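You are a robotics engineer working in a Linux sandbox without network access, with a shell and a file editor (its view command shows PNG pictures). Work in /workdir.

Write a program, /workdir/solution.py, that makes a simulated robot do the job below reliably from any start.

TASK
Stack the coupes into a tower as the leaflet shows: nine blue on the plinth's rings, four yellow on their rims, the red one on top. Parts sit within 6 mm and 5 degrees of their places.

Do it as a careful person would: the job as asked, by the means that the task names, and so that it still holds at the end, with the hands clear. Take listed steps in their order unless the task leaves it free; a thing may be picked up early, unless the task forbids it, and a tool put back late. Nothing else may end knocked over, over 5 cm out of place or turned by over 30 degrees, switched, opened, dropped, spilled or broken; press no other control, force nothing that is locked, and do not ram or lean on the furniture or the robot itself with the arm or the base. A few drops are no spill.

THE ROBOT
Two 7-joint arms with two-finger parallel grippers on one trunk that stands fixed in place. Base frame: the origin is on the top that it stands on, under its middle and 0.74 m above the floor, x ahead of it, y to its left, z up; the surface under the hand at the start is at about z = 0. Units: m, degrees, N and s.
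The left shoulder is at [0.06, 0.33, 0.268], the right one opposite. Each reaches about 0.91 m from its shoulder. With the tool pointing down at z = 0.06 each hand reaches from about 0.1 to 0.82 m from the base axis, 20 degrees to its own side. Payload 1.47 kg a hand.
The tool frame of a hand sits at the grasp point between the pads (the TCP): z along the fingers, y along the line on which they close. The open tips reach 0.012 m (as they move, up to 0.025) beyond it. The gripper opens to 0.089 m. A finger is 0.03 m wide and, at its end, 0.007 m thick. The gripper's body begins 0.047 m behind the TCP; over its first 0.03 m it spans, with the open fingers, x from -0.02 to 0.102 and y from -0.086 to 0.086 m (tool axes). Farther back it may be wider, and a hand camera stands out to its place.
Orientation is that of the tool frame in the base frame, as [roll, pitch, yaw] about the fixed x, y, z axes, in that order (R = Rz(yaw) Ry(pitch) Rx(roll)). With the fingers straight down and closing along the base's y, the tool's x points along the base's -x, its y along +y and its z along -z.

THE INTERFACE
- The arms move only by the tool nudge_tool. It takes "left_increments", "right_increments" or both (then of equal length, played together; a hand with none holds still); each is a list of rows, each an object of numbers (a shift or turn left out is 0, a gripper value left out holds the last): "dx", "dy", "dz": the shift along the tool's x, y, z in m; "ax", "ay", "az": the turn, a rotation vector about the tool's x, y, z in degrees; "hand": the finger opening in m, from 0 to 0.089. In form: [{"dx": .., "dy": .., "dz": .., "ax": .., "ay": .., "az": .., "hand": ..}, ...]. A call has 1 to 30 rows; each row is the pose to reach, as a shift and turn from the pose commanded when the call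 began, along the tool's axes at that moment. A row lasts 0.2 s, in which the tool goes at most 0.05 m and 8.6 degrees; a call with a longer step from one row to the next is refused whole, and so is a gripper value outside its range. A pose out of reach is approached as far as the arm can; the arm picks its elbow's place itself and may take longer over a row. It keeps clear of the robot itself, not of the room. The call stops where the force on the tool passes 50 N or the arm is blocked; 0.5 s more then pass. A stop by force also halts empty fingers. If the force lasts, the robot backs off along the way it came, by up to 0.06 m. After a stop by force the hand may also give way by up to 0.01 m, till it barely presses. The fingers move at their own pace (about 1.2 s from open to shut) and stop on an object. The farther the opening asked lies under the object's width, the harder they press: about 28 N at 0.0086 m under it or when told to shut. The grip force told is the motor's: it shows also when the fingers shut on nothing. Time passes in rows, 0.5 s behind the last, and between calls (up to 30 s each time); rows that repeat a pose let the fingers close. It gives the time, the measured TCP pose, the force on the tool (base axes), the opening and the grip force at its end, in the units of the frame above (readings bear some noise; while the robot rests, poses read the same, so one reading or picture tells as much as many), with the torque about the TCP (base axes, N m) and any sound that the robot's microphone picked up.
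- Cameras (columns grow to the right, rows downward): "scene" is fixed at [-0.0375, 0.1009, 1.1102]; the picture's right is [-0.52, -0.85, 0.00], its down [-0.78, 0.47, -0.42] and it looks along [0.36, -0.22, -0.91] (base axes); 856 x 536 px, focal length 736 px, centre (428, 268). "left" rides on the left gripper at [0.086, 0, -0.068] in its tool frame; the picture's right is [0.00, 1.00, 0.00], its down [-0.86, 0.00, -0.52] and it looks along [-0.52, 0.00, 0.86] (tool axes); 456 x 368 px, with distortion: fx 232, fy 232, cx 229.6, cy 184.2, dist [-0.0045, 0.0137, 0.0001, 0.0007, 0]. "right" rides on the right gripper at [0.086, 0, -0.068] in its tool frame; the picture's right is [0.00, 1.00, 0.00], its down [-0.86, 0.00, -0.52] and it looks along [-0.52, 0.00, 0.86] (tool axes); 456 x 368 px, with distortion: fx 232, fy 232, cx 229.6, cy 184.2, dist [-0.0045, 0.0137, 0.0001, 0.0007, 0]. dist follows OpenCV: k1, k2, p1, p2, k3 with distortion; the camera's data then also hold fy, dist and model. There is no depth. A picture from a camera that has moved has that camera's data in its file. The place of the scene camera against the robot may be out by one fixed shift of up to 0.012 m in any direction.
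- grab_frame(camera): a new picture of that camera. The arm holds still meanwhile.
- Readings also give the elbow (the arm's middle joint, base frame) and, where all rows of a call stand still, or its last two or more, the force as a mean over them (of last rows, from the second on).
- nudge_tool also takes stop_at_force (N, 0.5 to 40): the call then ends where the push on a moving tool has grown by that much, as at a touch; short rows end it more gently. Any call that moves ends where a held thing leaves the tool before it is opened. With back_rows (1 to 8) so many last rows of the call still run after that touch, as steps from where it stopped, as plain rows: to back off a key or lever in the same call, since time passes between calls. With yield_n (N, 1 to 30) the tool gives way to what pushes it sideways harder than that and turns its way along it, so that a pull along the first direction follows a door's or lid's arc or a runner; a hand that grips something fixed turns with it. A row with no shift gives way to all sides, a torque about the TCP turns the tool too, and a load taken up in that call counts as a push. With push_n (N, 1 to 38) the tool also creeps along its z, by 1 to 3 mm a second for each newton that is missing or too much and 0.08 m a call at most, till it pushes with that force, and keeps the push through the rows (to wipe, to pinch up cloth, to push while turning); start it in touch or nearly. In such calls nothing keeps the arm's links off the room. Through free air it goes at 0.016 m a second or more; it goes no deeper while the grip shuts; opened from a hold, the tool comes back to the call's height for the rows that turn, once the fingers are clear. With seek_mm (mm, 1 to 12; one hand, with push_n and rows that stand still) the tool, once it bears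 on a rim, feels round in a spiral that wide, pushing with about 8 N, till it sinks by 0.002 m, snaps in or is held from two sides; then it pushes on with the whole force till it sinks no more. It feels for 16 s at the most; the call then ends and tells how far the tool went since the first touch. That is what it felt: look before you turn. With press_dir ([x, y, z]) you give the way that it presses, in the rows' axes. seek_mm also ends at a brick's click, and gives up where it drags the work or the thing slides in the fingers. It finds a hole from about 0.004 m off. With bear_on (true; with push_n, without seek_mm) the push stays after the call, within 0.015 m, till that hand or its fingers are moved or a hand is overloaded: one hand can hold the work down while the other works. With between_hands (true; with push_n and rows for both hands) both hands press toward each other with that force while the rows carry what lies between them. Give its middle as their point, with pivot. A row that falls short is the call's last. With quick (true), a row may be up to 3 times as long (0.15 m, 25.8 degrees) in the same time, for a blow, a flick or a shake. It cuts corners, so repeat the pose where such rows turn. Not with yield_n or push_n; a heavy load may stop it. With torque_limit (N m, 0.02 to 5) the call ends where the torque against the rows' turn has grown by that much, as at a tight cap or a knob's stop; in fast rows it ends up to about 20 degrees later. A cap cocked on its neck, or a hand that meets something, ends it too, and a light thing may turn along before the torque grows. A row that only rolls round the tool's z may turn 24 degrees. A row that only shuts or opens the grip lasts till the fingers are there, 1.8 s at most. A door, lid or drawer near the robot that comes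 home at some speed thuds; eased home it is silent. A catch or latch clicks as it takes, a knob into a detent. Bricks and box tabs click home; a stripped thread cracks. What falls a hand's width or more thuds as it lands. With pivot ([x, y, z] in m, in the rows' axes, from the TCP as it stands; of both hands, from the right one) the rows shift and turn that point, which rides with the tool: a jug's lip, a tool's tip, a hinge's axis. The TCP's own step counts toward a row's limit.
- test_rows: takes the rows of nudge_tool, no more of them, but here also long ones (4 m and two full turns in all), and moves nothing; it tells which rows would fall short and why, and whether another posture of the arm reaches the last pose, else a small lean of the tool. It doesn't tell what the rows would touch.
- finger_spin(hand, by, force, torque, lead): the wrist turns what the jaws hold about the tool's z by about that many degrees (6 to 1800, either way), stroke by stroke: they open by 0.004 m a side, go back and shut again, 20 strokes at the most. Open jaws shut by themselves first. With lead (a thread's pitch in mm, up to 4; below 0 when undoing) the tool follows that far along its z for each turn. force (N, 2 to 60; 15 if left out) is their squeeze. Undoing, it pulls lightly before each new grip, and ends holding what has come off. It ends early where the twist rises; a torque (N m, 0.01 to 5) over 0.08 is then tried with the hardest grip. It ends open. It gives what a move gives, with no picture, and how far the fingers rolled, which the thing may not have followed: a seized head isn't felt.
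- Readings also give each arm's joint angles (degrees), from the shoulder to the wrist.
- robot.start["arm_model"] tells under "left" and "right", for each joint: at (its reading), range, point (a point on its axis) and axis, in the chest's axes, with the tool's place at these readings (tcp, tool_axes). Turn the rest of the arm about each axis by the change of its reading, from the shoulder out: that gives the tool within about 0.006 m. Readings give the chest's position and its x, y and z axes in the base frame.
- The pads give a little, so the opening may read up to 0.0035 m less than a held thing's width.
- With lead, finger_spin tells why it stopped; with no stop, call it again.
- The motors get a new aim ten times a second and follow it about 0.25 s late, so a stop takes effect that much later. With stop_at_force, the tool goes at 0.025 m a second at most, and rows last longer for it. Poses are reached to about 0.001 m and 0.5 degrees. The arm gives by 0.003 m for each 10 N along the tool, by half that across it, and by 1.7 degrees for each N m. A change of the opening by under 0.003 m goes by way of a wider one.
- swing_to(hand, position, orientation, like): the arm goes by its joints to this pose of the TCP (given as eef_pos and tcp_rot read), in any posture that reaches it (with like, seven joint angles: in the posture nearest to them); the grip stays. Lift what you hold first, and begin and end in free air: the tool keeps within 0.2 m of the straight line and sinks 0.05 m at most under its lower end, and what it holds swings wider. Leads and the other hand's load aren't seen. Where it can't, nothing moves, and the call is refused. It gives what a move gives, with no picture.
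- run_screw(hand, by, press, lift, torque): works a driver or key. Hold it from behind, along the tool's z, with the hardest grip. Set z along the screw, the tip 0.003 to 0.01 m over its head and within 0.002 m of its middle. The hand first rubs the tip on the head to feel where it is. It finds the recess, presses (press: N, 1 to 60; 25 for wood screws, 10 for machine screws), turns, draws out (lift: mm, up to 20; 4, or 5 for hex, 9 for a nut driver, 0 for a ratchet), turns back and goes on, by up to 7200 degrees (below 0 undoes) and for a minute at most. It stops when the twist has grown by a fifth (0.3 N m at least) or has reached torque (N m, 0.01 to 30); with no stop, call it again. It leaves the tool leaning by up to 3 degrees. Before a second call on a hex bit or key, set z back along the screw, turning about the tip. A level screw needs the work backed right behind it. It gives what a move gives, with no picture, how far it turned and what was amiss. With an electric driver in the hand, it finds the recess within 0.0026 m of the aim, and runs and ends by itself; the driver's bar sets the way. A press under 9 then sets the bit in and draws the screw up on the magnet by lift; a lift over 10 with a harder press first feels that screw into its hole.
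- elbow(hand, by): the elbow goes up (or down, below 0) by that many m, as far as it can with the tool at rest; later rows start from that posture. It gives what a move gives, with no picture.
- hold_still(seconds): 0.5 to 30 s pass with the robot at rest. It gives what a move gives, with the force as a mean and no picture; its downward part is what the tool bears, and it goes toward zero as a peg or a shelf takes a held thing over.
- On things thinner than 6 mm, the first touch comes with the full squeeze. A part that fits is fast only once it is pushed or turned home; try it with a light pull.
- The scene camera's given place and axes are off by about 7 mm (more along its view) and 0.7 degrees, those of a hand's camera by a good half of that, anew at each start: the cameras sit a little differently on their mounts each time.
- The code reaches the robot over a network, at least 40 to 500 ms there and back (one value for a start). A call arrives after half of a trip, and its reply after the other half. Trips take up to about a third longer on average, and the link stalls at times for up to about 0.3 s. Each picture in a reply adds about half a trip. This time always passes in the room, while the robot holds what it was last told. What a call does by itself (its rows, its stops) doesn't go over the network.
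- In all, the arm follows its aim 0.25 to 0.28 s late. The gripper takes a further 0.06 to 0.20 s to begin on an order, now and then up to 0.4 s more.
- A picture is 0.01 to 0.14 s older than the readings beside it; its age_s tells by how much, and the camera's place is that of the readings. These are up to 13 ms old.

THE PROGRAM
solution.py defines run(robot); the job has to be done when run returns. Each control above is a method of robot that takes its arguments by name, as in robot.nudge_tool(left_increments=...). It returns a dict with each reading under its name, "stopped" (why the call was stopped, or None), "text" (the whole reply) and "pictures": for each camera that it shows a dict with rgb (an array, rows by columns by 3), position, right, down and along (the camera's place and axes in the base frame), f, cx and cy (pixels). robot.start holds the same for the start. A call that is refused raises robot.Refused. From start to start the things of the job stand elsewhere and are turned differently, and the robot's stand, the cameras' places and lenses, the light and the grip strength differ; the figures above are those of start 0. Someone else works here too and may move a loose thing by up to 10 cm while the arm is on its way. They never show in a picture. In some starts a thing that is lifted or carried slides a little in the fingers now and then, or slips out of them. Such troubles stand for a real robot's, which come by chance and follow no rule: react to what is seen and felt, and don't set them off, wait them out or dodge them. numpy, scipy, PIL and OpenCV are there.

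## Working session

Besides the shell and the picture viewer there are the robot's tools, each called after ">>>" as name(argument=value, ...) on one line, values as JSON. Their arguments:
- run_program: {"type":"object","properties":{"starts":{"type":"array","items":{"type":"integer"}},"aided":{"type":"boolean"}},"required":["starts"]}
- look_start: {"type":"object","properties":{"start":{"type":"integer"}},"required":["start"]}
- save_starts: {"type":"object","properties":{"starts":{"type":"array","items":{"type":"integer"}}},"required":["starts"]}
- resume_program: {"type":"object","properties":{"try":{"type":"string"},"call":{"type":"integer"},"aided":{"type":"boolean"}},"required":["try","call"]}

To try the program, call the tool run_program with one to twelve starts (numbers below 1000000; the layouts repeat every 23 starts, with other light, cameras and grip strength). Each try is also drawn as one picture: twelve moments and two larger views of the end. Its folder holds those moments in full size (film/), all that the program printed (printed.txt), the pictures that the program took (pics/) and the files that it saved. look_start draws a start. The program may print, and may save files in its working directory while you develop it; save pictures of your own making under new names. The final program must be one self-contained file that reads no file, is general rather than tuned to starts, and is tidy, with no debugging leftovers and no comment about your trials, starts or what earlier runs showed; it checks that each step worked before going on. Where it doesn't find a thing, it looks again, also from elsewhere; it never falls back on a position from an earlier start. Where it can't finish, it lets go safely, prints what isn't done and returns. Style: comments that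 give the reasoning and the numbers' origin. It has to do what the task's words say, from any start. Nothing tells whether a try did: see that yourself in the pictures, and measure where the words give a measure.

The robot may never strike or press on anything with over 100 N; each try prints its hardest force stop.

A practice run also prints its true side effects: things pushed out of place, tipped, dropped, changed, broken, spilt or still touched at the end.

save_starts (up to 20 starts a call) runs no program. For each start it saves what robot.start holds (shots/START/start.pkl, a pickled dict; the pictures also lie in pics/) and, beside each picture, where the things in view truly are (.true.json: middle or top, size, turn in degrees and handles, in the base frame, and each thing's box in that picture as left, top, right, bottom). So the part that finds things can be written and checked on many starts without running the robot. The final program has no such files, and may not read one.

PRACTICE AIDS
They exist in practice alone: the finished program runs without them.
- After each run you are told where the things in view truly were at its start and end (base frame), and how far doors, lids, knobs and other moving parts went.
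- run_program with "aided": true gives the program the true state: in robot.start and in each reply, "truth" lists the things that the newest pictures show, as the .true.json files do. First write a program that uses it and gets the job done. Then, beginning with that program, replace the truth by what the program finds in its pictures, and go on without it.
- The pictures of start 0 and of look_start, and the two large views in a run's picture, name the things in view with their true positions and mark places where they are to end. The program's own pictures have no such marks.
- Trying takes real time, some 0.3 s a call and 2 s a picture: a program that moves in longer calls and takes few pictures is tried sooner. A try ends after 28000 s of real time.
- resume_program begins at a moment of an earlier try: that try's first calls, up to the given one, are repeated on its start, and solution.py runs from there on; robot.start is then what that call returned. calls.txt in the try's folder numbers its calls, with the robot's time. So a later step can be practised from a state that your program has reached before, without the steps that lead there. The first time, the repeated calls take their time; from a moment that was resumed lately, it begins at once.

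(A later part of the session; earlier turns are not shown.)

```bash
cd /workdir/dev; cat p4_job.py
```

```text
# ---------------------------------------------------------------- choosing the next move

GRIP_HEIGHT = HEIGHT - 0.010   # there the pads cover the bowl's straight wall
CRAMPED = 0.215                # nearer to its own base than this, an arm can't point straight down
PITCHES = (0, 20, -20, 32, -32, 44, -44, -55)   # further down, the camera would meet the table

Move = namedtuple("Move", "arm coupe pick put sole slot")


def grip_pose(coupe, pitch, yaw):
    """The tool round a bowl, 5 mm toward the camera and so away from the neighbours in the tower."""
    pose = np.array([*coupe.along(GRIP_HEIGHT), 180.0, pitch, yaw])
    return shifted(pose, axes_of(pose).apply((0.005, 0, -0.004)))


def can_stand(pose, coupe):
    """Whether the hand, which turns with the coupe, stays above it when it is stood up."""
    return axes_of(pose).apply([0, 0, -1.0]) @ coupe.axis > 0.3


def set_down(pose, coupe, sole):
    """The tool pose that brings the coupe, held as it is at `pose`, to `sole`.

    It comes upright where the grip allows that, else on its side with the hand on top.
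    """
    up = coupe.axis
    if not can_stand(pose, coupe):
        up = np.cross(np.cross(up, axes_of(pose).apply([0, 0, -1.0])), up)
    turn = Rotation.align_vectors([0, 0, 1.0], up)[0]
    if turn.magnitude() < np.radians(3):
        # That is within the error of measuring it, and a coupe rights itself from so little.
        turn = Rotation.identity()
    angles = (turn * axes_of(pose)).as_euler("xyz", degrees=True)
    return np.concatenate([sole + turn.apply(pose[:3] - coupe.sole), pose[3:] + wrap(angles - pose[3:])])


def over(pick):
    """The pose from which a coupe gets a last look, with the whole hand over the rims."""
    return backed(pick, max(LOW + hand_depth(pick), pick[2] + 0.06))


def alike(pose, other, distance, angle):
    return np.linalg.norm(pose[:3] - other[:3]) < distance and np.abs(pose[4:] - other[4:]).sum() < angle


class Planner:
    """Chooses which arm takes which coupe where, and with what grip."""

    def __init__(self, arms, scene, pilot):
        self.arms, self.scene, self.pilot = arms, scene, pilot
        self.failed = {arm: [] for arm in arms}   # picks and puts that went wrong
        self.spots_used = []
        # Bowls stand 6 mm apart, too close for a finger. So each level grows from one corner
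        # along a diagonal, with the fingers across it and the camera ahead, where it sees the
        # foot on bare slate. Take the diagonal that suits the arms best.
        fronts = [cell for cell in RINGS if cell.all()]
        tables = [self.slot_costs(front) for front in fronts]
        scores = [table.min(0).sum() + 0.1 * table.sum() + abs(wrap(scene.plinth[2] + heading(front))) / 45
                  for front, table in zip(fronts, tables)]
        self.front, costs = fronts[np.argmin(scores)], tables[np.argmin(scores)]
        self.can_fill = {arm: {slot for slot, cost in zip(scene.slots, row) if cost < 20} for arm, row in zip(arms, costs)}
        dbg("front", self.front, np.round(scores, 1), "\n", costs.round(1))  #D

    def slot_costs(self, front):
        """[arm, slot]: the cost of the best put if the tower grows toward this corner, 20 if there is none."""
        self.front, costs = front, []
        for slot in self.scene.slots:
            coupe = Coupe(slot.colour, self.scene.sole_of(slot))
            points = self.scene.points([Coupe(other.colour, self.scene.sole_of(other)) for other in self.scene.slots
                                        if self.precedes(other, slot)])
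            costs.append([min([cost for cost, _ in self.slot_puts(arm, coupe, grip_pose(coupe, 0, 0), slot, points)], default=20)
                          for arm in self.arms])
        return np.transpose(costs)

    def precedes(self, slot, other):
        return slot.level < other.level or (slot.level == other.level and slot is not other
                                            and ((other.cell - slot.cell) * self.front >= 0).all())

    def next_slots(self):
        gaps = self.scene.gaps()
        return [slot for slot in gaps if not any(self.precedes(other, slot) for other in gaps)]

    @property
    def ahead(self):
        return self.scene.plinth[2] + heading(self.front)

    def entry(self, move):
        """The pose in which the coupe is measured before it goes in: up a little, and ahead."""
        return shifted(move.put, (*(0.02 * unit(self.ahead) * bool(move.slot)), OVER))

    # ------------------------------------------------------------ grips

    def ranked(self, arm, poses, points):
        """(cost, pose) of those poses that the arm can hold with its hand off these points."""
        points = points[np.linalg.norm(points[:, :2] - poses[0][:2], axis=1) < 0.3]
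        for pose in poses:
            # The wrist ends at 175 degrees, and near that the elbow swings wide.
            if abs(arm.twist(pose)) > 140 or any(alike(pose, other, 0.02, 17) for other in self.failed[arm]):
                continue
            if (room := clearance(pose, points)) > 0.002 and self.pilot.strain(arm, pose) < np.inf:
                yield 0.005 / min(room, 0.02) + self.pilot.strain(arm, pose), pose

    def grip(self, coupe, pitch, yaw):
        """The pose for a grip, raised if the fingers, which grow 2 mm as they shut, would meet table or plinth."""
        pose = grip_pose(coupe, pitch, yaw)
        floor = PLINTH_TOP * (self.scene.off_plinth(hand_corners(pose)[:2]).min() < 0.012)
        return raised(pose, np.clip(floor + 0.005 + hand_depth(pose) - pose[2], 0, 0.015))

    def picks(self, arm, coupe, pitch, points):
        bearing = arm.bearing(coupe.sole)
        if coupe.lying:
            # The fingers must close square to its axis.
            twists = wrap(heading(coupe.axis) + np.array([0, 180]) - bearing)
        elif self.scene.off_plinth(coupe.sole) < 0:
            twists = wrap(self.ahead + np.arange(0, 360, 15) - bearing)
        else:
            twists = np.arange(-135, 136, 15)
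        return self.ranked(arm, [self.grip(coupe, pitch, bearing + twist) for twist in twists], points)

    def puts(self, arm, coupe, pick, sole, twists, points):
        pose = set_down(pick, coupe, sole)
        return self.ranked(arm, [np.array([*(sole[:2] + turned(pose[:2] - sole[:2], yaw - pose[5])), *pose[2:5], yaw])
                                 for yaw in arm.bearing(sole) + np.asarray(twists)], points)

    def slot_puts(self, arm, coupe, pick, slot, points):
        sole = self.scene.sole_of(slot)
        twists = wrap(self.ahead - arm.bearing(sole) + np.array([0, -20, 20, -40, 40, -60, 60, 180]))
        return [(cost + abs(wrap(pose[5] - self.ahead)) / 30, pose) for cost, pose in self.puts(arm, coupe, pick, sole, twists, points)]

    def grasps(self, arm, coupe, pitches, points, stand=True):
        """Lists of (cost, pose) picks that can, or can't, stand the coupe up; those in one list hold it alike."""
        if arm.load:
            if can_stand(arm.pose, coupe) == stand:
                yield [(0.0, arm.pose)]
            return
        for pitch in pitches:
            picks = list(self.picks(arm, coupe, pitch, points))
            if coupe.lying:
                yield from ([pick] for pick in picks if can_stand(pick[1], coupe) == stand)
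            elif picks and can_stand(picks[0][1], coupe) == stand:
                yield picks

    def pairings(self, arm, coupe, picks, puts):
        """A few unlike combinations of (cost, pose) picks and (cost, pose, sole, slot) puts."""
        options = [(pick_cost + put_cost + (abs(arm.twist(pick) - arm.twist(put)) + abs(arm.twist(pick) - arm.twist(arm.pose))) / 300,
                    Move(arm, coupe, pick, put, sole, slot)) for pick_cost, pick in picks for put_cost, put, sole, slot in puts]
        tried = []
        for _, move in sorted(options, key=lambda option: option[0]):
            if len(tried) < 4 and not any(alike(move.pick, other.pick, 0.02, 25) and alike(move.put, other.put, 0.05, 30)
                                          for other in tried):
                tried.append(move)
                yield move

    # ------------------------------------------------------------ moves

    def into_tower(self, coupes, arms, pitches=(0,)):
        """Moves that bring one of these coupes straight into the tower, best first."""
        slots = self.next_slots()

        def effort(pair):
            """Near coupes first, with the nearer arm and few changes of arm. An arm that can
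            fill only some slots goes first, lest its coupes have to be handed over."""
            arm, coupe = pair
            return (np.linalg.norm(coupe.sole[:2] - self.scene.plinth[:2]) + 0.4 * (arm in self.pilot.at_home)
                    + 3 * max(arm.reach(coupe.sole) - self.pilot.other(arm).reach(coupe.sole), 0)
                    - any(slot.colour == coupe.colour and slot not in self.can_fill[arm] for slot in self.scene.gaps()))

        for arm, coupe in sorted(product(arms, coupes), key=effort):
            if coupe.colour == slots[0].colour and not coupe.fallen:
                points = self.scene.points(self.scene.coupes(but=coupe))
                for picks in self.grasps(arm, coupe, pitches, points):
                    # The slots nearest the arm's base are best left to the other arm.
                    yield from self.pairings(arm, coupe, picks, [
                        (cost - arm.reach(pose), pose, self.scene.sole_of(slot), slot)
                        for slot in slots for cost, pose in self.slot_puts(arm, coupe, picks[0][1], slot, points)])

    def free_spots(self, arm, coupe, taker, shunned, extra):
        """Soles on the bare table, nearest first, with extra room round them, where the taker can grip a coupe."""
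        scene, spots = self.scene, table_grid(0.03).reshape(-1, 2)
        good = ((scene.off_plinth(spots) > 0.06 + extra) & (np.abs(spots[:, 1] - scene.walls.mean()) < WALL - 0.14)
                & (spots[:, 0] > 0.12) & (spots[:, 0] < scene.leaflet[0] - 0.06)
                & (np.maximum(arm.reach(spots), taker.reach(spots)) < 0.68)
                & (np.min([each.reach(spots) for each in self.arms], 0) > CRAMPED + 0.03))
        for place, room in ([(other.along(0.04), 0.085 + extra + 0.04 * other.fallen) for other in scene.coupes(but=coupe)]
                            + [(place, 0.17) for place in shunned] + [(place, 0.02) for place in self.spots_used]):
            good &= np.linalg.norm(spots - place[:2], axis=1) > room
        points, chosen = scene.points(scene.coupes(but=coupe)), []
        for spot in sorted(at_height(spots[good], 0), key=lambda spot: np.linalg.norm(spot - coupe.sole)):
            if all(np.linalg.norm(spot - other) > 0.05 for other in chosen):
                chosen.append(spot)
                if any(self.picks(taker, Coupe(coupe.colour, spot), 0, points)):
                    yield spot

    def aside(self, coupe, arms, shunned, stand=True):
        """Moves that stand or lay a coupe on the table, where an arm that can build with it can get it."""
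        points = self.scene.points(self.scene.coupes(but=coupe))
        slots = ([slot for slot in self.next_slots() if slot.colour == coupe.colour]
                 or [slot for slot in self.scene.gaps() if slot.colour == coupe.colour])
        for arm in sorted(arms, key=lambda arm: arm.reach(coupe.sole)):
            for taker in sorted((arm, self.pilot.other(arm)), key=lambda taker: -len(self.can_fill[taker] & set(slots))):
                spots = None
                for picks in self.grasps(arm, coupe, PITCHES, points, stand):
                    if spots is None:
                        # On its side, a coupe reaches 0.055 further from its sole.
                        spots = [spot + (0, 0, 0 if stand else BOWL_RADIUS)
                                 for spot in islice(self.free_spots(arm, coupe, taker, shunned, 0 if stand else 0.045), 12)]
                    yield from self.pairings(arm, coupe, picks, [
                        (cost + 4 * np.linalg.norm(spot - coupe.sole), pose, spot, None) for spot in spots
                        for cost, pose in self.puts(arm, coupe, picks[0][1], spot, np.arange(-135, 136, 45), points)])

    def awkward(self, coupe):
        """Whether a coupe has fallen, is on the plinth, or can't be gripped from straight above."""
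        points = self.scene.points(self.scene.coupes(but=coupe))
        return (coupe.fallen or self.scene.off_plinth(coupe.sole) < 0.02
                or not any(any(self.picks(arm, coupe, 0, points)) for arm in sorted(self.arms, key=lambda arm: arm.reach(coupe.sole))))

    def clearing(self, place, spared, shunned):
        """Moves that take away the loose coupes round a place, but for the spared ones."""
        near = sorted((coupe for coupe in self.scene.loose if coupe not in spared and np.linalg.norm(coupe.sole[:2] - place[:2]) < 0.16),
                      key=lambda coupe: np.linalg.norm(coupe.sole - place))
        yield from self.into_tower(near, self.arms)
        for coupe in near:
            yield from self.aside(coupe, self.arms, shunned)

    def moves(self):
        """All moves that help, the most urgent first."""
        scene = self.scene
        # The tower could later bar the way to the awkward coupes, so they come out first.
        awkward = sorted(filter(self.awkward, scene.loose), key=lambda coupe: (
            -coupe.sole[2].round(2), min(self.arms, key=lambda arm: arm.reach(coupe.sole)) in self.pilot.at_home))
        shunned = [coupe.sole for coupe in awkward]
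        for arm in self.arms:
            if arm.load:
                yield from self.into_tower([arm.held], [arm])
                yield from self.aside(arm.held, [arm], shunned, can_stand(arm.pose, arm.held))
                return
        for coupe in awkward:
            yield from self.into_tower([coupe], self.arms)
            yield from self.aside(coupe, self.arms, [other.sole for other in awkward if other is not coupe])
        for coupe in awkward:
            yield from self.clearing(coupe.sole, awkward, shunned)
            if coupe.fallen:
                # One that is upside down, or can't be got from the rim's side, takes two turns.
                yield from self.aside(coupe, self.arms, shunned, stand=False)
        yield from self.into_tower(scene.loose, self.arms)
        wanted = [coupe for coupe in scene.loose if coupe.colour == self.next_slots()[0].colour]
        if any(self.can_fill[arm] & set(self.next_slots()) for arm in self.arms):
            # No arm that can fill the slot gets to a coupe for it: hand one over.
            for coupe in sorted(wanted, key=lambda coupe: -np.linalg.norm(coupe.sole[:2] - scene.plinth[:2])):
                if not any(np.linalg.norm(coupe.sole - spot) < 0.01 for spot in self.spots_used[-1:]):
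                    yield from self.aside(coupe, self.arms, shunned)
        yield from self.into_tower(wanted, self.arms, PITCHES[1:5])
        for slot in self.next_slots() if wanted else ():
< truncated lines 256-346 >
...round(1).tolist() for c, m in mounts.items()})  #D

    def look_at(self, place, twists, count):
        """So many views of a place, as far as they can be had, from the sides that the twists give."""
        z = max([0.25] + [coupe.sole[2] + HEIGHT + 0.085 for coupe in self.scene.tower() if np.linalg.norm(coupe.sole[:2] - place) < 0.3])
        arms = sorted(self.arms, key=lambda arm: (arm.reach(place) < 0.1, arm.reach(place) + 0.1 * (arm in self.pilot.at_home)))
        views = []
        for arm, twist in product(arms, twists):
            yaw = arm.bearing(place) + twist
            # The camera looks back under the hand, so the hand goes beyond the place.
            if len(views) < count and any(self.pilot.go(arm, np.array([*(place + beyond * unit(yaw)), z, 180, 0, yaw]))
                                          for beyond in (0.08, 0.16, 0.24, 0.0)):
                views.append(self.scene.look(arm))
        return views

    def search(self):
        """Look for the missing coupes: where they went missing, wherever their colour shows, and all over the table."""
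        scene, views, visited = self.scene, [], []
        lookouts = [(arm, (x, scene.walls.mean() + aside * arm.outward), twist) for arm in self.arms
                    for x, aside, twist in ((0.38, 0.42, 0), (0.45, 0.28, -130 * arm.outward), (0.30, 0.08, 0), (0.48, 0.05, 0),
                                            (0.24, 0.48, 0), (0.54, 0.40, 0), (0.2, 0.0, 90 * arm.outward))]
        lookouts.sort(key=lambda lookout: lookout[0] in self.pilot.at_home)
        hints, fresh = scene.leads[:2], [scene.look()]
        while scene.missing():
            for view in fresh:
                scene.note_coupes(view)
            # The scene camera is too coarse, and too often behind an arm, to tell an attitude.
            views += [view for view in fresh if view.camera != "scene"]
            if len(views) > 1 and fresh:
                scene.note_strays(views[-4:])
            hints += [hint for view in fresh for hint in scene.hints(view)]
            hints = [hint for hint in hints if all(np.linalg.norm(hint - place) > 0.1 for place in visited)]
            if not scene.missing():
                break
            if hints and len(visited) < 8:
                dbg("  hint", hints[0].round(3), scene.missing())  #D
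                visited.append(hints[0])
                fresh = self.look_at(hints[0], (-50, 50, 0, -110, 110), 2)
            elif lookouts:
                arm, place, twist = lookouts.pop(0)
                fresh = [scene.look(arm)] if self.pilot.go(arm, arm.pose_at((*place, 0.34), twist)) else []
            else:
                break
        scene.leads, self.unfound = [], len(scene.missing())
        dbg("searched; missing", scene.missing(), len(scene.loose))  #D

    def inspect(self):
        """Look at the tower from all round; if something is amiss, look again once that is sorted out."""
        views = self.look_at(self.scene.plinth[:2], (-120, -40, 40, 120), 4) if self.scene.tower() else []
        self.in_doubt = not self.scene.note_tower(views)

    # ------------------------------------------------------------ handling a coupe

    def fetch(self, move):
        """Go to a coupe, take a last look, and grip it; returns the way on to its place."""
        arm, scene, coupe = move.arm, self.scene, move.coupe
        if not self.pilot.go(arm, over(move.pick)):
            raise Trouble(f"the {arm.side} hand has no way to the {coupe.colour} coupe")
        # Any coupe may have been moved while the arm was on its way.
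        view = scene.look(arm)
        seen, share = scene.resting(view, coupe, reaches=(0.014, 0.008, 0.004, 0.002))
        scene.lose(coupe)
        if share >= 0.5:
            scene.loose.append(seen)
        for each in scene.look(), view:
            scene.note_coupes(each)
        if share < 0.5:
            raise Trouble(f"the {coupe.colour} coupe is not where it was seen")
        scene.loose = [other for other in scene.loose if np.linalg.norm(other.along(0.04) - seen.along(0.04)) > 0.04] + [seen]
        if len(scene.missing()) > self.unfound:
            raise Trouble("another coupe is not where it was seen")
        yaw = move.pick[5] + wrap(heading(seen.axis) - heading(coupe.axis)) * coupe.lying
        move = move._replace(coupe=seen, pick=self.planner.grip(seen, move.pick[4], yaw))
        ways = self.planner.ways(move, parked=False)
        if not ways:
            raise Trouble(f"the {coupe.colour} coupe can't be got as planned")
        self.pilot.follow(arm, ways[0].steps)
        scene.lose(seen)
        if arm.feel_to(move.pick, force=4):
            raise Trouble("the fingers met something on their way down")
        gap = arm.set_gap(SHUT)
        dbg("pick", arm.side, coupe.colour, seen.sole.round(4), "moved", ((seen.sole - coupe.sole) * 1000).round(1), round(share, 2), "gap", gap, arm.read("grip_force"), "twist", round(arm.twist(move.pick)), "pitch", move.pick[4], "swivels", ways[0].steps[::2], ways[1].steps[::2])  #D
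        if not arm.holding or abs(gap - 2 * BOWL_RADIUS) > 0.006:
            raise Trouble("the fingers did not close on a bowl")
        arm.held = seen
        return ways[1]

    def measure_held(self, arm, view, rests_at=None):
        """Update the held coupe's pose from a view; returns whether its outline was found.

        Between the pads it can slide and swing, but hardly go sideways.
        """
        guess, across = arm.held, axes_of(arm.pose).apply([0, 1.0, 0])
        if rests_at is not None:
            guess.sole[2] = rests_at
        swing = guess.axes.apply(across, inverse=True)[:2]
        freedom = np.array([(*np.cross(across, (0, 0, 0.005)), 0, 0), (*across * 0.002, 0, 0),
                            (0, 0, 0.005 if rests_at is None else 0.0003, 0, 0),
                            (0, 0, 0, *swing * 6), (0, 0, 0, -swing[1] * 0.5, swing[0] * 0.5)])
        view, best = self.scene.apart(view, guess), (guess, 0.0)
        for slid, swung in ((0, 0), (-2.5, 0), (2, 0), (0, -2), (0, 2), (0, -4), (0, 4)):
            coupe, share = fit_coupe([view], guess.moved(slid * freedom[2] + swung * freedom[3]), freedom,
                                     reaches=(0.009, 0.005, 0.003, 0.002))
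            # A bowl alone fits at any tilt, so a swing needs more of the outline to be believed.
            share -= 0.3 * (coupe.axis @ guess.axis < np.cos(np.radians(6)))
            if share > best[1] and np.linalg.norm(coupe.along(GRIP_HEIGHT) - guess.along(GRIP_HEIGHT)) < 0.024:
                best = (coupe, share)
            if best[1] > 0.7:
                break
        dbg("  held", ((best[0].sole - guess.sole) * 1000).round(1), "tilt %.1f" % best[0].tilt, round(best[1], 2), "gap", arm.read("finger_gap"))  #D
        if best[1] > 0.4:
            arm.held = best[0]
        return best[1] > 0.4

    def lower(self, arm, sole):
        """Lower the held coupe till it touches down on a sole's place."""
        goal = set_down(arm.pose, arm.held, sole)
        touched = arm.feel_to(raised(goal, 0.005), force=3) or arm.feel_to(raised(goal, -0.006), force=2, fine=0.011)
        dbg("  down", touched, ((arm.held.sole - sole) * 1000).round(1))  #D
        if not touched or arm.held.sole[2] - sole[2] > 0.008:
            raise Trouble("the coupe did not touch down where it should")

    def look_ahead(self, move):
        """From the entry: measure the coupe in the hand, and make sure that its place is as it was."""
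        arm, scene = move.arm, self.scene
        view = scene.look(arm)
        self.measure_held(arm, view)
        scene.note_coupes(view)
        if move.slot and not scene.tower():
            plinth, agreeing = follow_plinth(view.without(bodies(scene.held())), scene.plinth)
            dbg("  plinth", agreeing, ((plinth - scene.plinth) * (1000, 1000, 1, 1000)).round(1))  #D
            if agreeing < 20 or np.linalg.norm(plinth[:2] - scene.plinth[:2]) > 0.003:
                self.planner = None
                raise Trouble("the plinth is not where it was")

    def deliver(self, move, way):
        """Carry the held coupe to its place, set it down by touch, let go and look at it."""
        arm, scene, sole = move.arm, self.scene, move.sole
        self.pilot.follow(arm, way.steps[:-1])
        if arm.feel_to(way.steps[-1], force=3):
            raise Trouble("the coupe met something on its way down")
        self.look_ahead(move)
        goal = set_down(arm.pose, arm.held, sole)
        near = shifted(goal, (*(arm.pose - move.put)[:2] / 5, 0.009))
        if not self.pilot.passable(arm, [near, goal]):
            raise Trouble("there is no room for the coupe as it is held now")
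        if arm.feel_to(near, force=3):
            raise Trouble("the coupe met something on its way in")
        self.lower(arm, sole)
        for _ in range(2 if move.slot else 0):
            if (not self.measure_held(arm, scene.look(arm), rests_at=sole[2])
                    or (np.linalg.norm((arm.held.sole - sole)[:2]) < CLOSE_ENOUGH / 2 and arm.held.tilt < 3)):
                break
            arm.move(raised(arm.pose, 0.005), raised(set_down(arm.pose, arm.held, sole), 0.008))
            self.lower(arm, sole)
        coupe = Coupe(move.coupe.colour, sole, arm.held.axes if arm.held.tilt > 45 else Rotation.identity())
        arm.let_go()
        scene.leads.insert(0, sole[:2])
        arm.move(backed(arm.pose, arm.pose[2] + 0.045), step=0.025)
        seen, share = scene.resting(scene.look(arm), coupe)
        dbg(f"{move.slot}: off by {((seen.sole - sole) * 1000).round(1)} mm", round(share, 2), arm.side, arm.reading["t"], sole.round(4))  #D
        if share < 0.4:
            raise Trouble("the coupe is not where it was let go")
        if move.slot and np.linalg.norm(seen.sole - sole) < CLOSE_ENOUGH:
            move.slot.coupe, self.impasses = seen, 0
            # Each level gets a look before anything is built on it.
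            self.in_doubt |= all(gap.level != move.slot.level for gap in scene.gaps())
        else:
            scene.loose.append(seen)
            self.planner.spots_used.append(sole)

    def carry_out(self, move):
        arm, failed = move.arm, self.planner.failed[move.arm]
        try:
            if arm.load:
                self.pilot.make_way_for(arm)
                ways = self.planner.ways(move, parked=False)
                if not ways:
                    raise Trouble("there is no way to set the coupe down")
            self.deliver(move, ways[1] if arm.load else self.fetch(move))
        except self.mishaps:
            # The next try must differ, unless the coupe just slipped out.
            if arm.holding or not arm.load:
                failed.append(move.put if arm.load else move.pick)
            raise

    # ------------------------------------------------------------ the whole

    def park_all(self):
        # One arm may have to wait till the other is out of its way.
        for arm in self.arms * 2:
            self.pilot.park(arm)

    def recover(self):
        """After trouble: get the hands clear, and find out what they hold."""
        # A coupe that has fallen rolls for up to three seconds.
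        reading = self.robot.hold_still(seconds=3)
        for arm in self.arms:
            arm.settle(reading, arm.pose)
            if arm.load and arm.holding:
                arm.move(raised(arm.pose, 0.015))
                self.measure_held(arm, self.scene.look(arm))
                continue
            if arm.load:
                self.scene.leads.insert(0, arm.pose[:2])
            if arm.load or arm.read("finger_gap") < OPEN - 0.005:
                arm.let_go()
            if arm.pose[2] < LOW + hand_depth(arm.pose) - 0.01:
                arm.move(over(arm.pose), step=0.025)
        # What fell, or was met, may have upset the tower.
        self.in_doubt |= len(self.scene.missing()) > self.unfound

    def loosen(self):
        """No move was found: change what may stand in the way; returns whether anything is left to try."""
        self.impasses += 1
        blockers = [slot for slot in self.scene.slots if slot.coupe
                    and any(self.planner.precedes(gap, slot) for gap in self.scene.gaps())]
        dbg("IMPASSE", self.impasses, [(c.colour, c.sole.round(3), round(c.tilt)) for c in self.scene.loose], [str(s) for s in self.planner.next_slots()], self.scene.missing())  #D
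        if self.impasses > 1 and blockers and not self.scene.missing():
            # The fingers don't fit into a hole in the tower, so what was built after it comes off.
            self.scene.vacate(max(blockers, key=lambda slot: (slot.level, slot.cell @ self.planner.front)))
        elif self.impasses > 2:
            return False
        self.planner.failed = {arm: [] for arm in self.arms}
        self.planner.spots_used.clear()
        self.unfound = 0
        self.park_all()
        return True

    def step(self):
        """Do what is most urgent; returns whether there is more to do."""
        scene = self.scene
        self.unfound = min(self.unfound, len(scene.missing()))
        if not self.planner:
            self.survey()
        elif len(scene.missing()) > self.unfound and not scene.held():
            self.search()
        elif self.in_doubt and not scene.held():
            self.inspect()
        elif not scene.gaps():
            return False
        elif move := self.planner.choose():
            self.carry_out(move)
        else:
            return self.loosen()
        return True

    def finish(self):
        """Set down what is still in a hand, right where it is, and take the hands away."""
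        for arm in self.arms:
            if arm.load:
                with suppress(*self.mishaps):
                    arm.feel_to(raised(arm.pose, -arm.held.shell()[:, 2].min() - 0.005), force=2)
                with suppress(*self.mishaps):
                    arm.let_go()
                    arm.move(backed(arm.pose, arm.pose[2] + 0.06), step=0.025)
        with suppress(*self.mishaps):
            self.park_all()

    def build(self):
        # Fourteen coupes take some 20 steps, and a mishap 3 to 5 more.
        in_a_row = 0
        for _ in range(90):
            try:
                if in_a_row:
                    self.recover()
                if not self.step():
                    break
                in_a_row = 0
            except self.mishaps as trouble:
                print(f"Trouble: {trouble}.")
                dbg("TROUBLE", trouble, *(arm.pose.round(3) for arm in self.arms if arm not in self.pilot.at_home), "" if isinstance(trouble, Trouble) else __import__("traceback").format_exc())  #D
                in_a_row += 1
                if in_a_row > 7:
                    break
        self.finish()
        gaps = self.scene.gaps()
        print("Not done: " + ", ".join(map(str, gaps)) + "." if gaps else "The tower stands.")


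def run(robot):
    Job(robot).build()
```

```bash
cd /workdir/dev; sed -n 254,350p p4_job.py
```

```text
        yield from self.into_tower(wanted, self.arms, PITCHES[1:5])
        for slot in self.next_slots() if wanted else ():
            yield from self.clearing(scene.sole_of(slot), [], [scene.sole_of(slot)])

    def ways(self, move, parked):
        """The ways to the coupe and on to its place, if the arm can also get home from there."""
        arm, plan, others = move.arm, self.pilot.plan, self.scene.coupes(but=move.coupe)
        fetch = (Way([], arm.angles) if arm.load else
                 plan(arm, arm.pose, arm.angles, over(move.pick), others + [move.coupe], then=[move.pick], parked=parked))
        carry = fetch and plan(arm, move.pick, fetch.angles, self.entry(move), others, move.coupe, [move.put], parked)
        if carry and (arm not in self.pilot.homes or plan(arm, move.put, carry.angles, self.pilot.homes[arm][0],
                                                          others + [carried(move.coupe, move.pick, move.put)], parked=True)):
            return fetch, carry
        dbg("  no", "leave" if carry else "carry" if fetch else "fetch", arm.side, move.coupe.sole.round(3), round(arm.twist(move.pick)), round(move.pick[4]), "->", move.sole.round(3), round(arm.twist(move.put)), *self.pilot.why)  #D
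        return None

    def choose(self):
        return next((move for move in self.moves() if self.ways(move, parked=True)), None)


# ---------------------------------------------------------------- the job

class Job:
    def __init__(self, robot):
        self.robot = robot
        self.arms = [Arm(robot, "left"), Arm(robot, "right")]
        self.scene = Scene(robot, self.arms)
        self.pilot = Pilot(self.arms, self.scene)
        self.planner = None
        self.mishaps = (Trouble, robot.Refused, ValueError)   # the last from a fit with nothing to go by
        self.unfound = 0        # so many coupes were still missing after the last search
        self.impasses = 0       # so often no move was found since the tower last grew
        self.in_doubt = False   # whether the tower is due for a look

    # ------------------------------------------------------------ finding things

    def find_plinth(self, views):
        """The plinth's rough place, from these views or else from over the table."""
        def more_views():
            for (x, y), arm in product(((0.42, 0.22), (0.36, 0.10), (0.46, 0.0), (0.30, 0.05)), self.arms):
                if self.pilot.travel(arm, arm.pose_at((x, y * arm.outward, 0.36))):
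                    yield self.scene.look(arm)
                    yield self.scene.look()

        for view in chain(views, more_views()):
            if (plinth := plinth_in(view)) is not None:
                return plinth
        raise Trouble("the plinth was not found")

    def circle_plinth(self, arm, height):
        """Three views of the plinth from this arm's hand, as far as they can be had."""
        plinth, views = self.scene.plinth, []
        for twist, aside in ((-100, 0.07), (0, -0.04), (100, 0.07))[::1 if arm.twist(arm.pose) < 0 else -1]:
            place = plinth[:2] + max(aside, 0.29 - arm.reach(plinth)) * unit(arm.bearing(plinth))
            if any(self.pilot.go(arm, arm.pose_at(at_height(place, z), twist * share))
                   for z, share in product((height, height + 0.06), (1.0, 0.7, 0.4))):
                views.append(self.scene.look(arm))
        return views

    def survey(self):
        """Find the plinth, calibrate the cameras on its rings, then find the room and the coupes."""
        scene, sightings = self.scene, []
        views = list(scene.first_views) if scene.plinth is None else [scene.look()]
        scene.plinth = self.find_plinth(views)

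        def take(fresh):
            views.extend(fresh)
            sightings.extend((view, plinth) for view in fresh if (plinth := plinth_in(view)) is not None)
            scene.note_room(views)

        for height, arm in product((0.22, 0.27), self.arms):
            if sum(view.camera == arm.side for view, _ in sightings) < 2:
                self.pilot.find_homes()
                take(self.circle_plinth(arm, height))
        if not sightings:
            raise Trouble("the plinth's rings were not seen well enough")
        # With both arms parked, the scene camera sees the plinth and the table round it.
        self.park_all()
        take([scene.look()])
        plinth, mounts, error = calibrate(sightings)
        # Views that belong together fit to about 0.2 mm.
        if error > 0.6:
            raise Trouble("the views of the plinth's rings don't agree")
        scene.plinth = plinth
        scene.mounts.update(mounts)
        for view in views:
            view.remount(scene.mounts[view.camera])
        scene.note_room(views)
        self.pilot.find_homes()
        for view in views:
            scene.note_coupes(view)
        self.planner = Planner(self.arms, scene, self.pilot)
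        dbg(f"plinth at {scene.plinth.round(4)}, rings fit to {error:.2f} mm; leaflet at {scene.leaflet.round(3)}; middle {scene.walls.mean():.3f}", {c: (m * (1000, 1000, 1000, 57, 57, 57)).round(1).tolist() for c, m in mounts.items()})  #D

    def look_at(self, place, twists, count):
        """So many views of a place, as far as they can be had, from the sides that the twists give."""
        z = max([0.25] + [coupe.sole[2] + HEIGHT + 0.085 for coupe in self.scene.tower() if np.linalg.norm(coupe.sole[:2] - place) < 0.3])
```

```bash
cd /workdir/dev; cat p3_scene.py
```

```text
# ---------------------------------------------------------------- what is known of the scene

COUNTS = {"blue": 9, "yellow": 4, "red": 1}
CLOSE_ENOUGH = 0.0035   # of the 6 mm allowed; the rest is left for the error of measuring it
WALL = 0.62             # the walls stand 0.64 or more to each side of the table's middle


class Slot:
    """A place in the tower, by its level and its cell in pitches from the plinth's middle."""

    def __init__(self, colour, level, cell):
        self.colour, self.level, self.cell = colour, level, np.array(cell, float)
        self.coupe = None

    def __str__(self):
        return f"{self.colour} at {self.cell.tolist()}"


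class Scene:
    """What the cameras have shown: walls, leaflet, plinth, the tower so far and the loose coupes."""

    def __init__(self, robot, arms):
        self.robot, self.arms = robot, arms
        pictures = robot.start["pictures"]
        self.white = {camera: white_of(picture["rgb"]) for camera, picture in pictures.items()}
        self.mounts = {camera: np.zeros(6) for camera in pictures}
        self.first_views = [self.view(arm, pictures) for arm in (None, *arms)]
        self.leaflet = self.walls = self.plinth = None
        self.note_room([])
        self.slots = ([Slot("blue", 0, cell) for cell in RINGS]
                      + [Slot("yellow", 1, cell / 2) for cell in RINGS if cell.all()] + [Slot("red", 2, (0, 0))])
        self.loose = []
        self.leads = []   # places where a coupe went missing, the latest first

    def tower(self):
        return [slot.coupe for slot in self.slots if slot.coupe]

    def held(self):
        return [arm.held for arm in self.arms if arm.load]

    def coupes(self, but=None):
        """The coupes that rest somewhere."""
        return [coupe for coupe in self.loose + self.tower() if coupe is not but]

    def missing(self):
        """The colour of each coupe whose place isn't known."""
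        known = [coupe.colour for coupe in self.coupes() + self.held()]
        return [colour for colour, count in COUNTS.items() for _ in range(count - known.count(colour))]

    def lose(self, coupe):
        self.loose = [other for other in self.loose if other is not coupe]
        self.leads.insert(0, coupe.along(HEIGHT / 2)[:2])

    def vacate(self, slot):
        """Count a slot's coupe as loose, and so all those on higher levels, which must come off first."""
        for other in self.slots:
            if other.coupe and (other is slot or other.level > slot.level):
                self.loose.append(other.coupe)
                other.coupe = None

    def gaps(self):
        return [slot for slot in self.slots if not slot.coupe]

    def sole_of(self, slot):
        return at_height(on_plinth(self.plinth, slot.cell), PLINTH_TOP + slot.level * HEIGHT)

    def off_plinth(self, places):
        """How far these places lie outside the plinth's edge."""
        return np.abs(turned(places[..., :2] - self.plinth[:2], -self.plinth[2])).max(-1) - PLINTH_HALF

    def points(self, coupes):
        """Points all over these coupes and the leaflet."""
        return np.concatenate([coupe.shell() for coupe in coupes] + [leaflet_sheet(self.leaflet, 0.012, margin=0.01)])

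    # ------------------------------------------------------------ looking

    def view(self, arm, pictures):
        camera = arm.side if arm else "scene"
        view = View(camera, pictures[camera], self.white[camera], self.mounts[camera],
                    np.vstack([POLE, *(each.bulk(each.angles) for each in self.arms)]))
        if arm:
            view = view.without(hand_corners(arm.pose, arm.read("finger_gap"))[:2])
            # The finger links and the housing fill the picture's lower edge.
            view.clear[int(0.82 * len(view.clear)):] = 0
        return view

    def look(self, arm=None):
        """A new view from this arm's hand, or from the scene camera."""
        return self.view(arm, self.robot.grab_frame(camera=arm.side if arm else "scene")["pictures"])

    def apart(self, view, coupe):
        """The view less the places where known coupes of the same colour would blur an outline."""
        return view.without(bodies(other for other in self.coupes(but=coupe)
                                   if other.colour == coupe.colour and np.linalg.norm(other.sole - coupe.sole) > 0.03))

    def unexplained(self, view):
        """The view less the leaflet and the known coupes."""
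        return view.without([leaflet_sheet(self.leaflet, 0.05, margin=0.01)] + bodies(self.coupes() + self.held(), margin=0.003))

    def resting(self, view, coupe, reaches=(0.008, 0.004, 0.002)):
        """Fit a coupe that rests at a known height and tilt: (coupe, share of agreeing outline)."""
        spin = coupe.axes.apply([0, 0, 10.0], inverse=True)[:2]
        return fit_coupe([self.apart(view, coupe)], coupe, (*STANDING, (0, 0, 0, *spin)), reaches)

    def note_room(self, views):
        """Find the leaflet, and the y of the right and the left wall, in the first views and these."""
        views = list(dict.fromkeys(self.first_views + views))
        self.leaflet = search_leaflet(views)[1]
        score, middle = search_table(views, self.leaflet[1])
        # A score over 0.6 puts the middle within 0.02. Under it, keep off the walls by either guess.
        guesses = [middle] if score > 0.6 else [middle, self.leaflet[1]]
        self.walls = np.array([max(guesses) - WALL, min(guesses) + WALL])
        dbg("room: leaflet", self.leaflet.round(3), "walls", self.walls.round(3), round(score, 2))  #D

    def note_coupes(self, view):
        """Bring the list of loose coupes up to date with a view, which tells of those on the table."""
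        view = view.without(bodies(self.tower() + self.held()))
        for coupe in list(self.loose):
            coloured, shown = coverage(view.without(bodies(other for other in self.loose if other is not coupe)), coupe)
            if shown > 0.7 and coloured < 0.2:
                dbg("  gone", coupe.colour, coupe.sole.round(3), view.camera)  #D
                self.lose(coupe)
        for coupe, share in standing_coupes(view):
            behind = turned(coupe.sole[:2] - self.leaflet[:2], -self.leaflet[2])
            if share < 0.55 or self.off_plinth(coupe.sole) < 0 or (behind[0] > -0.02 and abs(behind[1]) < 0.22):
                continue
            known = [other for other in self.loose if np.linalg.norm(other.along(0.04) - coupe.along(0.04)) < 0.045]
            # The scene camera is the coarser one, so it only tells of a clear change.
            if known and (known[0].fallen or (view.camera == "scene" and np.linalg.norm(known[0].sole - coupe.sole) < 0.012)):
                continue
            if not known or np.linalg.norm(known[0].sole - coupe.sole) > 0.008: dbg("  new" if not known else "  shifted", coupe.colour, coupe.sole.round(3), view.camera, round(share, 2))  #D
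            self.loose = [other for other in self.loose if other not in known] + [coupe]

    def note_strays(self, views):
        """Add missing coupes that have fallen over or stand on the plinth, as two views or more show."""
        for colour in dict.fromkeys(self.missing()):
            coupe = stray_coupe([self.unexplained(view) for view in views], colour)
            if coupe and not coupe.lying:
                # It stands flat on one of the levels, unless it is stuck in a bowl.
                low = coupe.along(HEIGHT / 2)[2] - HEIGHT / 2
                levels = [0.0] if self.off_plinth(coupe.sole) > 0.01 else PLINTH_TOP + HEIGHT * np.arange(3)
                low = next((z for z in levels if abs(z - low) < 0.012), low)
                coupe = Coupe(colour, at_height(coupe.along(0.06)[:2], low + HEIGHT * coupe.fallen),
                              Rotation.from_euler("x", np.pi * coupe.fallen))
            if coupe:
                dbg("  stray", colour, coupe.along(0.039).round(4), round(coupe.tilt), round(heading(coupe.axis)))  #D
                self.loose.append(coupe)

    def note_tower(self, views):
        """Take the coupes that are no longer in their slots off the books; returns whether all were."""
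        upset = {}
        for slot in self.slots:
            if coupe := slot.coupe:
                in_front = [bodies(other for other in self.coupes(but=coupe) if np.linalg.norm(other.along(0.05) - view.position)
                                   < np.linalg.norm(coupe.along(0.05) - view.position)) for view in views]
                bare = [self.apart(view, coupe).without(parts) for view, parts in zip(views, in_front)]
                # With under 40 outline points in view it is hidden, like the middle one below.
                if sum(outline_edges(view, coupe, 0.004)[4] for view in bare) >= 40:
                    seen, share = fit_coupe(bare, coupe, STANDING, reaches=(0.012, 0.008, 0.004, 0.002))
                    dbg("  tower", slot, round(share, 2), ((seen.sole - coupe.sole) * 1000).round(1), ((seen.sole - self.sole_of(slot)) * 1000).round(1))  #D
                    # These views are good to 2 or 3 mm, the close one after letting go to 1 mm.
                    if share < 0.25 or (np.linalg.norm(seen.sole - coupe.sole) > 0.004
                                        and np.linalg.norm(seen.sole - self.sole_of(slot)) > 0.0055):
                        upset[slot] = (seen, share)
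        for slot, (seen, share) in sorted(upset.items(), key=lambda item: -item[0].level):
            print(f"The {slot} is out of place.")
            slot.coupe = seen
            self.vacate(slot)
            if share < 0.5:
                self.lose(seen)
        return not upset

    def hints(self, view):
        """Places on the table that patches of a missing colour point to."""
        view = self.unexplained(view)
        for colour in dict.fromkeys(self.missing()):
            patches = cv2.medianBlur(np.uint8(view.tint[colour] * view.clear > 0.5), 5)
            thickness = cv2.distanceTransform(patches, cv2.DIST_L2, 3)
            if thickness.max() > 3:
                row, column = np.unravel_index(thickness.argmax(), thickness.shape)
                yield view.on_plane(np.array([[column, row]], float), BOWL_RADIUS)[0]


# ---------------------------------------------------------------- getting about

OVER = 0.025                       # room under a travelling hand or foot; a coupe may slide down a little
LOW = PLINTH_TOP + HEIGHT + OVER   # so this is the least height at which either travels
SWIVELS = (0, -25, 25, -50, 50)    # of the elbow, as the third joint's angle

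# A way's steps are legs and, between them, swivels of the elbow or None.
Way = namedtuple("Way", "steps angles")


class Pilot:
    """Finds and follows ways that keep an arm off the robot itself, the room and the things.

    Where rows would lead an arm into the robot, it swings its elbow aside with no regard
    for the walls. So every way is first tried on the model.
    """

    def __init__(self, arms, scene):
        self.arms, self.scene = arms, scene
        self.homes, self.at_home, self.strains = {}, set(), {}

    def other(self, arm):
        return self.arms[arm is self.arms[0]]

    def beside(self, arm, parked):
        """The balls of the pole and of the other arm, as it stands or as it would when parked."""
        other = self.other(arm)
        angles = self.homes[other][1] if parked and other in self.homes.keys() - self.at_home else other.angles
        # A way that is planned ahead gets a little extra, so that it still holds when it is gone.
        return np.vstack([POLE, other.bulk(angles)]) + (0, 0, 0, 0.002 * parked)

    def spare(self, arm, pose, angles, beside):
        """What is left over the margins to the robot itself, the room and the joints' ends."""
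        balls, corners = arm.bulk(angles), hand_corners(pose).reshape(-1, 3)
        robot = min(between(balls[SWINGING], beside) - 0.008, between(balls[WRIST], balls[TRUNK]) - 0.006,
                    clearance(pose, np.vstack([beside, balls[TRUNK]])) - 0.003)
        x, y, z, radius = (np.vstack([balls[SWINGING], at_height(corners, 0)]) - (self.scene.leaflet[0], 0, 0, 0)).T
        # There is a wall on the right, one behind the leaflet, and on the left a cabinet
        # beside the table's far half.
        right, left = self.scene.walls
        room = (np.min([y - right, 0.19 - x, np.maximum(left - y, (-0.33 - x) * (radius > 0) - (radius == 0))], 0) - radius).min()
        # With the third joint past 72 degrees the elbow is about to flip over to the outside.
        joints = min(arm.slack(angles) - 4, 72 - abs(angles[2]))
        return np.array([robot, min(room, (z - radius).min() * 10 - 0.02), joints / 500])

    def strain(self, arm, pose):
        """A cost for holding a pose: 0 if that is easy, infinite if the arm can't."""
        key = (arm.side, *pose.round(3))
        if key not in self.strains:
            self.strains[key], beside = np.inf, self.beside(arm, parked=True)
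            for swivel in SWIVELS:
                angles = arm.posture(pose, swivel)
                if angles is None and swivel == 0:
                    break
                if angles is not None and (spare := self.spare(arm, pose, angles, beside)).min() > 0:
                    self.strains[key] = np.maximum(1 - spare / 0.03, 0).sum() + abs(swivel) / 50
                    break
        return self.strains[key]

    def find_homes(self):
        """Give each arm the resting pose and angles that leave the most room round the plinth."""
        self.strains.clear()
        for arm in self.arms:
            options = []
            for angle, reach, swivel in product(range(-20, 101, 10), (0.30, 0.36, 0.42), SWIVELS):
                pose = arm.pose_at(at_height(arm.base + reach * unit(angle * arm.outward), 0.36))
                angles = arm.posture(pose, swivel)
                if angles is not None and self.spare(arm, pose, angles, POLE).min() > 0.015:
                    balls = arm.bulk(angles)
                    gaps = np.linalg.norm(balls[:, :2] - self.scene.plinth[:2], axis=1) - balls[:, 3]
                    options.append((np.exp(-gaps / 0.1).sum() * (1 + abs(swivel) / 150), pose, angles))
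            if options:
                self.homes[arm] = min(options, key=lambda option: option[0])[1:]
                dbg("home", arm.side, *(v.round(2) for v in self.homes[arm]))  #D
                if np.linalg.norm(self.homes[arm][0][:3] - arm.pose[:3]) > 0.01:
                    self.at_home.discard(arm)

    def crossing(self, arm, start, goal, coupes, loaded, higher, beside):
        """Poses from over the start to over the goal, round what is too tall to pass over."""
        under = max(hand_depth(start), hand_depth(goal), (HEIGHT - 0.006) * loaded)
        floor = max(LOW + under, min(start[2], goal[2])) + higher

        def height(place):
            """Each end's own height holds till hand and load are clear of what stands there."""
            return max(floor, *(end[2] - max(np.linalg.norm(place[:2] - end[:2]) - 0.18, 0) for end in (start, goal)))

        first, last = backed(start, height(start)), backed(goal, height(goal))
        sheet = leaflet_sheet(self.scene.leaflet, 0.04)
        tops = np.array([coupe.along(HEIGHT) for coupe in coupes]).reshape(-1, 3)
        # An arm can't fold close to its base, and the hand sweeps 0.11 round its TCP.
        zones = [([arm.base], 0.30, 60), (beside, 0.25, 60), (sheet[sheet[:, 2] > floor - under - OVER], 0.08, 200),
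                 (sheet[sheet[:, 2] > floor], 0.14, 200), (tops[tops[:, 2] + 0.01 > floor - under], 0.15, 200)]
        if loaded:
            # Should the load slip, it had better not land on another coupe.
            zones += [(tops, 0.09, 4), (tops[tops[:, 2] > HEIGHT + 0.005], 0.11, 10)]
        places = route(first, last, zones)
        share = np.append(0, np.cumsum(np.linalg.norm(np.diff(places, axis=0), axis=1) + 1e-9))
        share /= share[-1]
        poses = first + share[:, None] * (last - first)
        poses[1:-1, :3] = np.reshape([(*place, height(place)) for place in places[1:-1]], (-1, 3))
        # The wrist's own twist changes evenly, so it never passes its end stop.
        poses[:, 5] = arm.bearing(poses) + arm.twist(first) + share * (arm.twist(last) - arm.twist(first))
        return poses

    def course(self, arm, pose, angles, swivel, legs, beside, points, give=0.0):
        """The angles after a swivel (or None) and some legs; None if the arm has no room."""
        def spare():
            return np.append(self.spare(arm, pose, angles, beside), between(arm.bulk(angles)[SWINGING], points) - 0.015)

        stations = [] if swivel is None else [(pose, angle) for angle in np.linspace(angles[2], swivel, 6)[1:]]
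        stations += [(row, None) for run in rows_of(pose, legs) for row in run]
        # A way out of a tight spot may be as tight as the spot, but not get tight again.
        least = np.minimum(spare() - 0.003, 0)
        for pose, angle in stations:
            angles = arm.solve(pose, angles, angle)
            if angles is None or ((left := spare()) < least - give).any():
                self.why = ("reach" if angles is None else left.round(3), pose.round(2))  #D
                return None
            least = np.clip(left - 0.006, least, 0)
        return angles

    @staticmethod
    def room(pose, points, load, start):
        """The least distance between these points and the hand or the load that it took up at start."""
        return min(clearance(pose, points), carried(load, start, pose).clearance(points) if load else 1.0)

    def plan(self, arm, start, angles, goal, coupes, load=None, then=(), parked=False):
        """A way between two poses, past these coupes, that lets the legs `then` follow; or None."""
        points, beside = self.scene.points(coupes), self.beside(arm, parked)
        for higher in (0, 0.07, 0.15):
            across = self.crossing(arm, start, goal, coupes, bool(load), higher, beside)
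            rooms = [min(self.room(pose, points, load, start) for pose in run)
                     for run in rows_of(start, [across[0], across, goal, *then])]
            if rooms[0] < min(self.room(start, points, load, start), 0.001) or min(rooms[1:]) < 0.001:
                self.why = ("things", np.round(rooms, 3))  #D
                continue
            way = Way([], angles)
            for pose, legs in ((start, [across[0]]), (across[0], [across]), (across[-1], [goal, *then])):
                # Rows leave the elbow a little further out each time round; the tool strays
                # some millimetres while that is undone.
                swivels = [None, *SWIVELS] if abs(way.angles[2]) < 40 else [0, None, *SWIVELS[1:]]
                for swivel in swivels if self.room(pose, points, load, start) > 0.02 else [None]:
                    after = self.course(arm, pose, way.angles, swivel, legs, beside, points[::7])
                    if after is not None:
                        way = Way(way.steps + [swivel, legs[0]], after)
                        break
                else:
                    break
            else:
                return way
        return None

    def passable(self, arm, legs):
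        """Whether the arm and its load get along these legs, which differ a little from a planned way."""
        points = self.scene.points(self.scene.coupes())
        return (all(self.room(pose, points, arm.held, arm.pose) > 0.0005 for run in rows_of(arm.pose, legs) for pose in run)
                and self.course(arm, arm.pose, arm.angles, None, legs, self.beside(arm, False), points[::7], 0.004) is not None)

    def follow(self, arm, steps):
        """Go along a way's steps, with the legs between two swivels in one move."""
        self.at_home.discard(arm)
        legs = []
        for step in [*(step for step in steps if step is not None), None]:
            if np.ndim(step):
                if np.abs((step - (np.vstack(legs)[-1] if legs else arm.pose)) / (1, 1, 1, 500, 500, 500)).max() > 0.001:
                    legs.append(step)
                continue
            if legs and not arm.can_follow(legs):
                raise Trouble(f"the {arm.side} arm would fall short")
            arm.move(*legs, step=0.04 if arm.load else 0.048, gap=None if arm.load else OPEN)
            legs = []
            if step is not None:
                arm.swivel_to(step)

    def travel(self, arm, pose):
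        """Take the hand to a pose, directly or by way of a stop in front of its arm; returns whether it got there."""
        coupes = self.scene.coupes()
        stops = [arm.pose_at(at_height(arm.base + 0.38 * unit(angle * arm.outward), 0.34)) for angle in (-20, -55, 15)]
        for goals in [[pose]] + [[stop, pose] for stop in stops]:
            way, start = Way([], arm.angles), arm.pose
            for goal in goals:
                part = self.plan(arm, start, way.angles, goal, coupes, arm.load and carried(arm.held, arm.pose, start))
                if not part:
                    dbg("   no way", arm.side, len(goals), goal.round(2), *self.why)  #D
                    break
                way, start = Way(way.steps + part.steps, part.angles), goal
            else:
                self.follow(arm, way.steps)
                return True
        return False

    def park(self, arm):
        """Take an arm home, if there is a way; returns whether it is there."""
        if arm in self.homes and arm not in self.at_home and self.travel(arm, self.homes[arm][0]):
            swivel, points = self.homes[arm][1][2], self.scene.points([])
            if self.course(arm, arm.pose, arm.angles, swivel, [], self.beside(arm, False), points[::7]) is not None:
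                arm.swivel_to(swivel)
            self.at_home.add(arm)
        return arm in self.at_home

    def make_way_for(self, arm):
        """Park the other arm; if this one is in its way, this one goes home first."""
        if not self.park(self.other(arm)) and self.park(arm):
            self.park(self.other(arm))

    def go(self, arm, pose):
        """Take the hand to a pose with the other arm out of the way, if it can get there."""
        if self.strain(arm, pose) == np.inf:
            return False
        self.make_way_for(arm)
        return self.travel(arm, pose)
```

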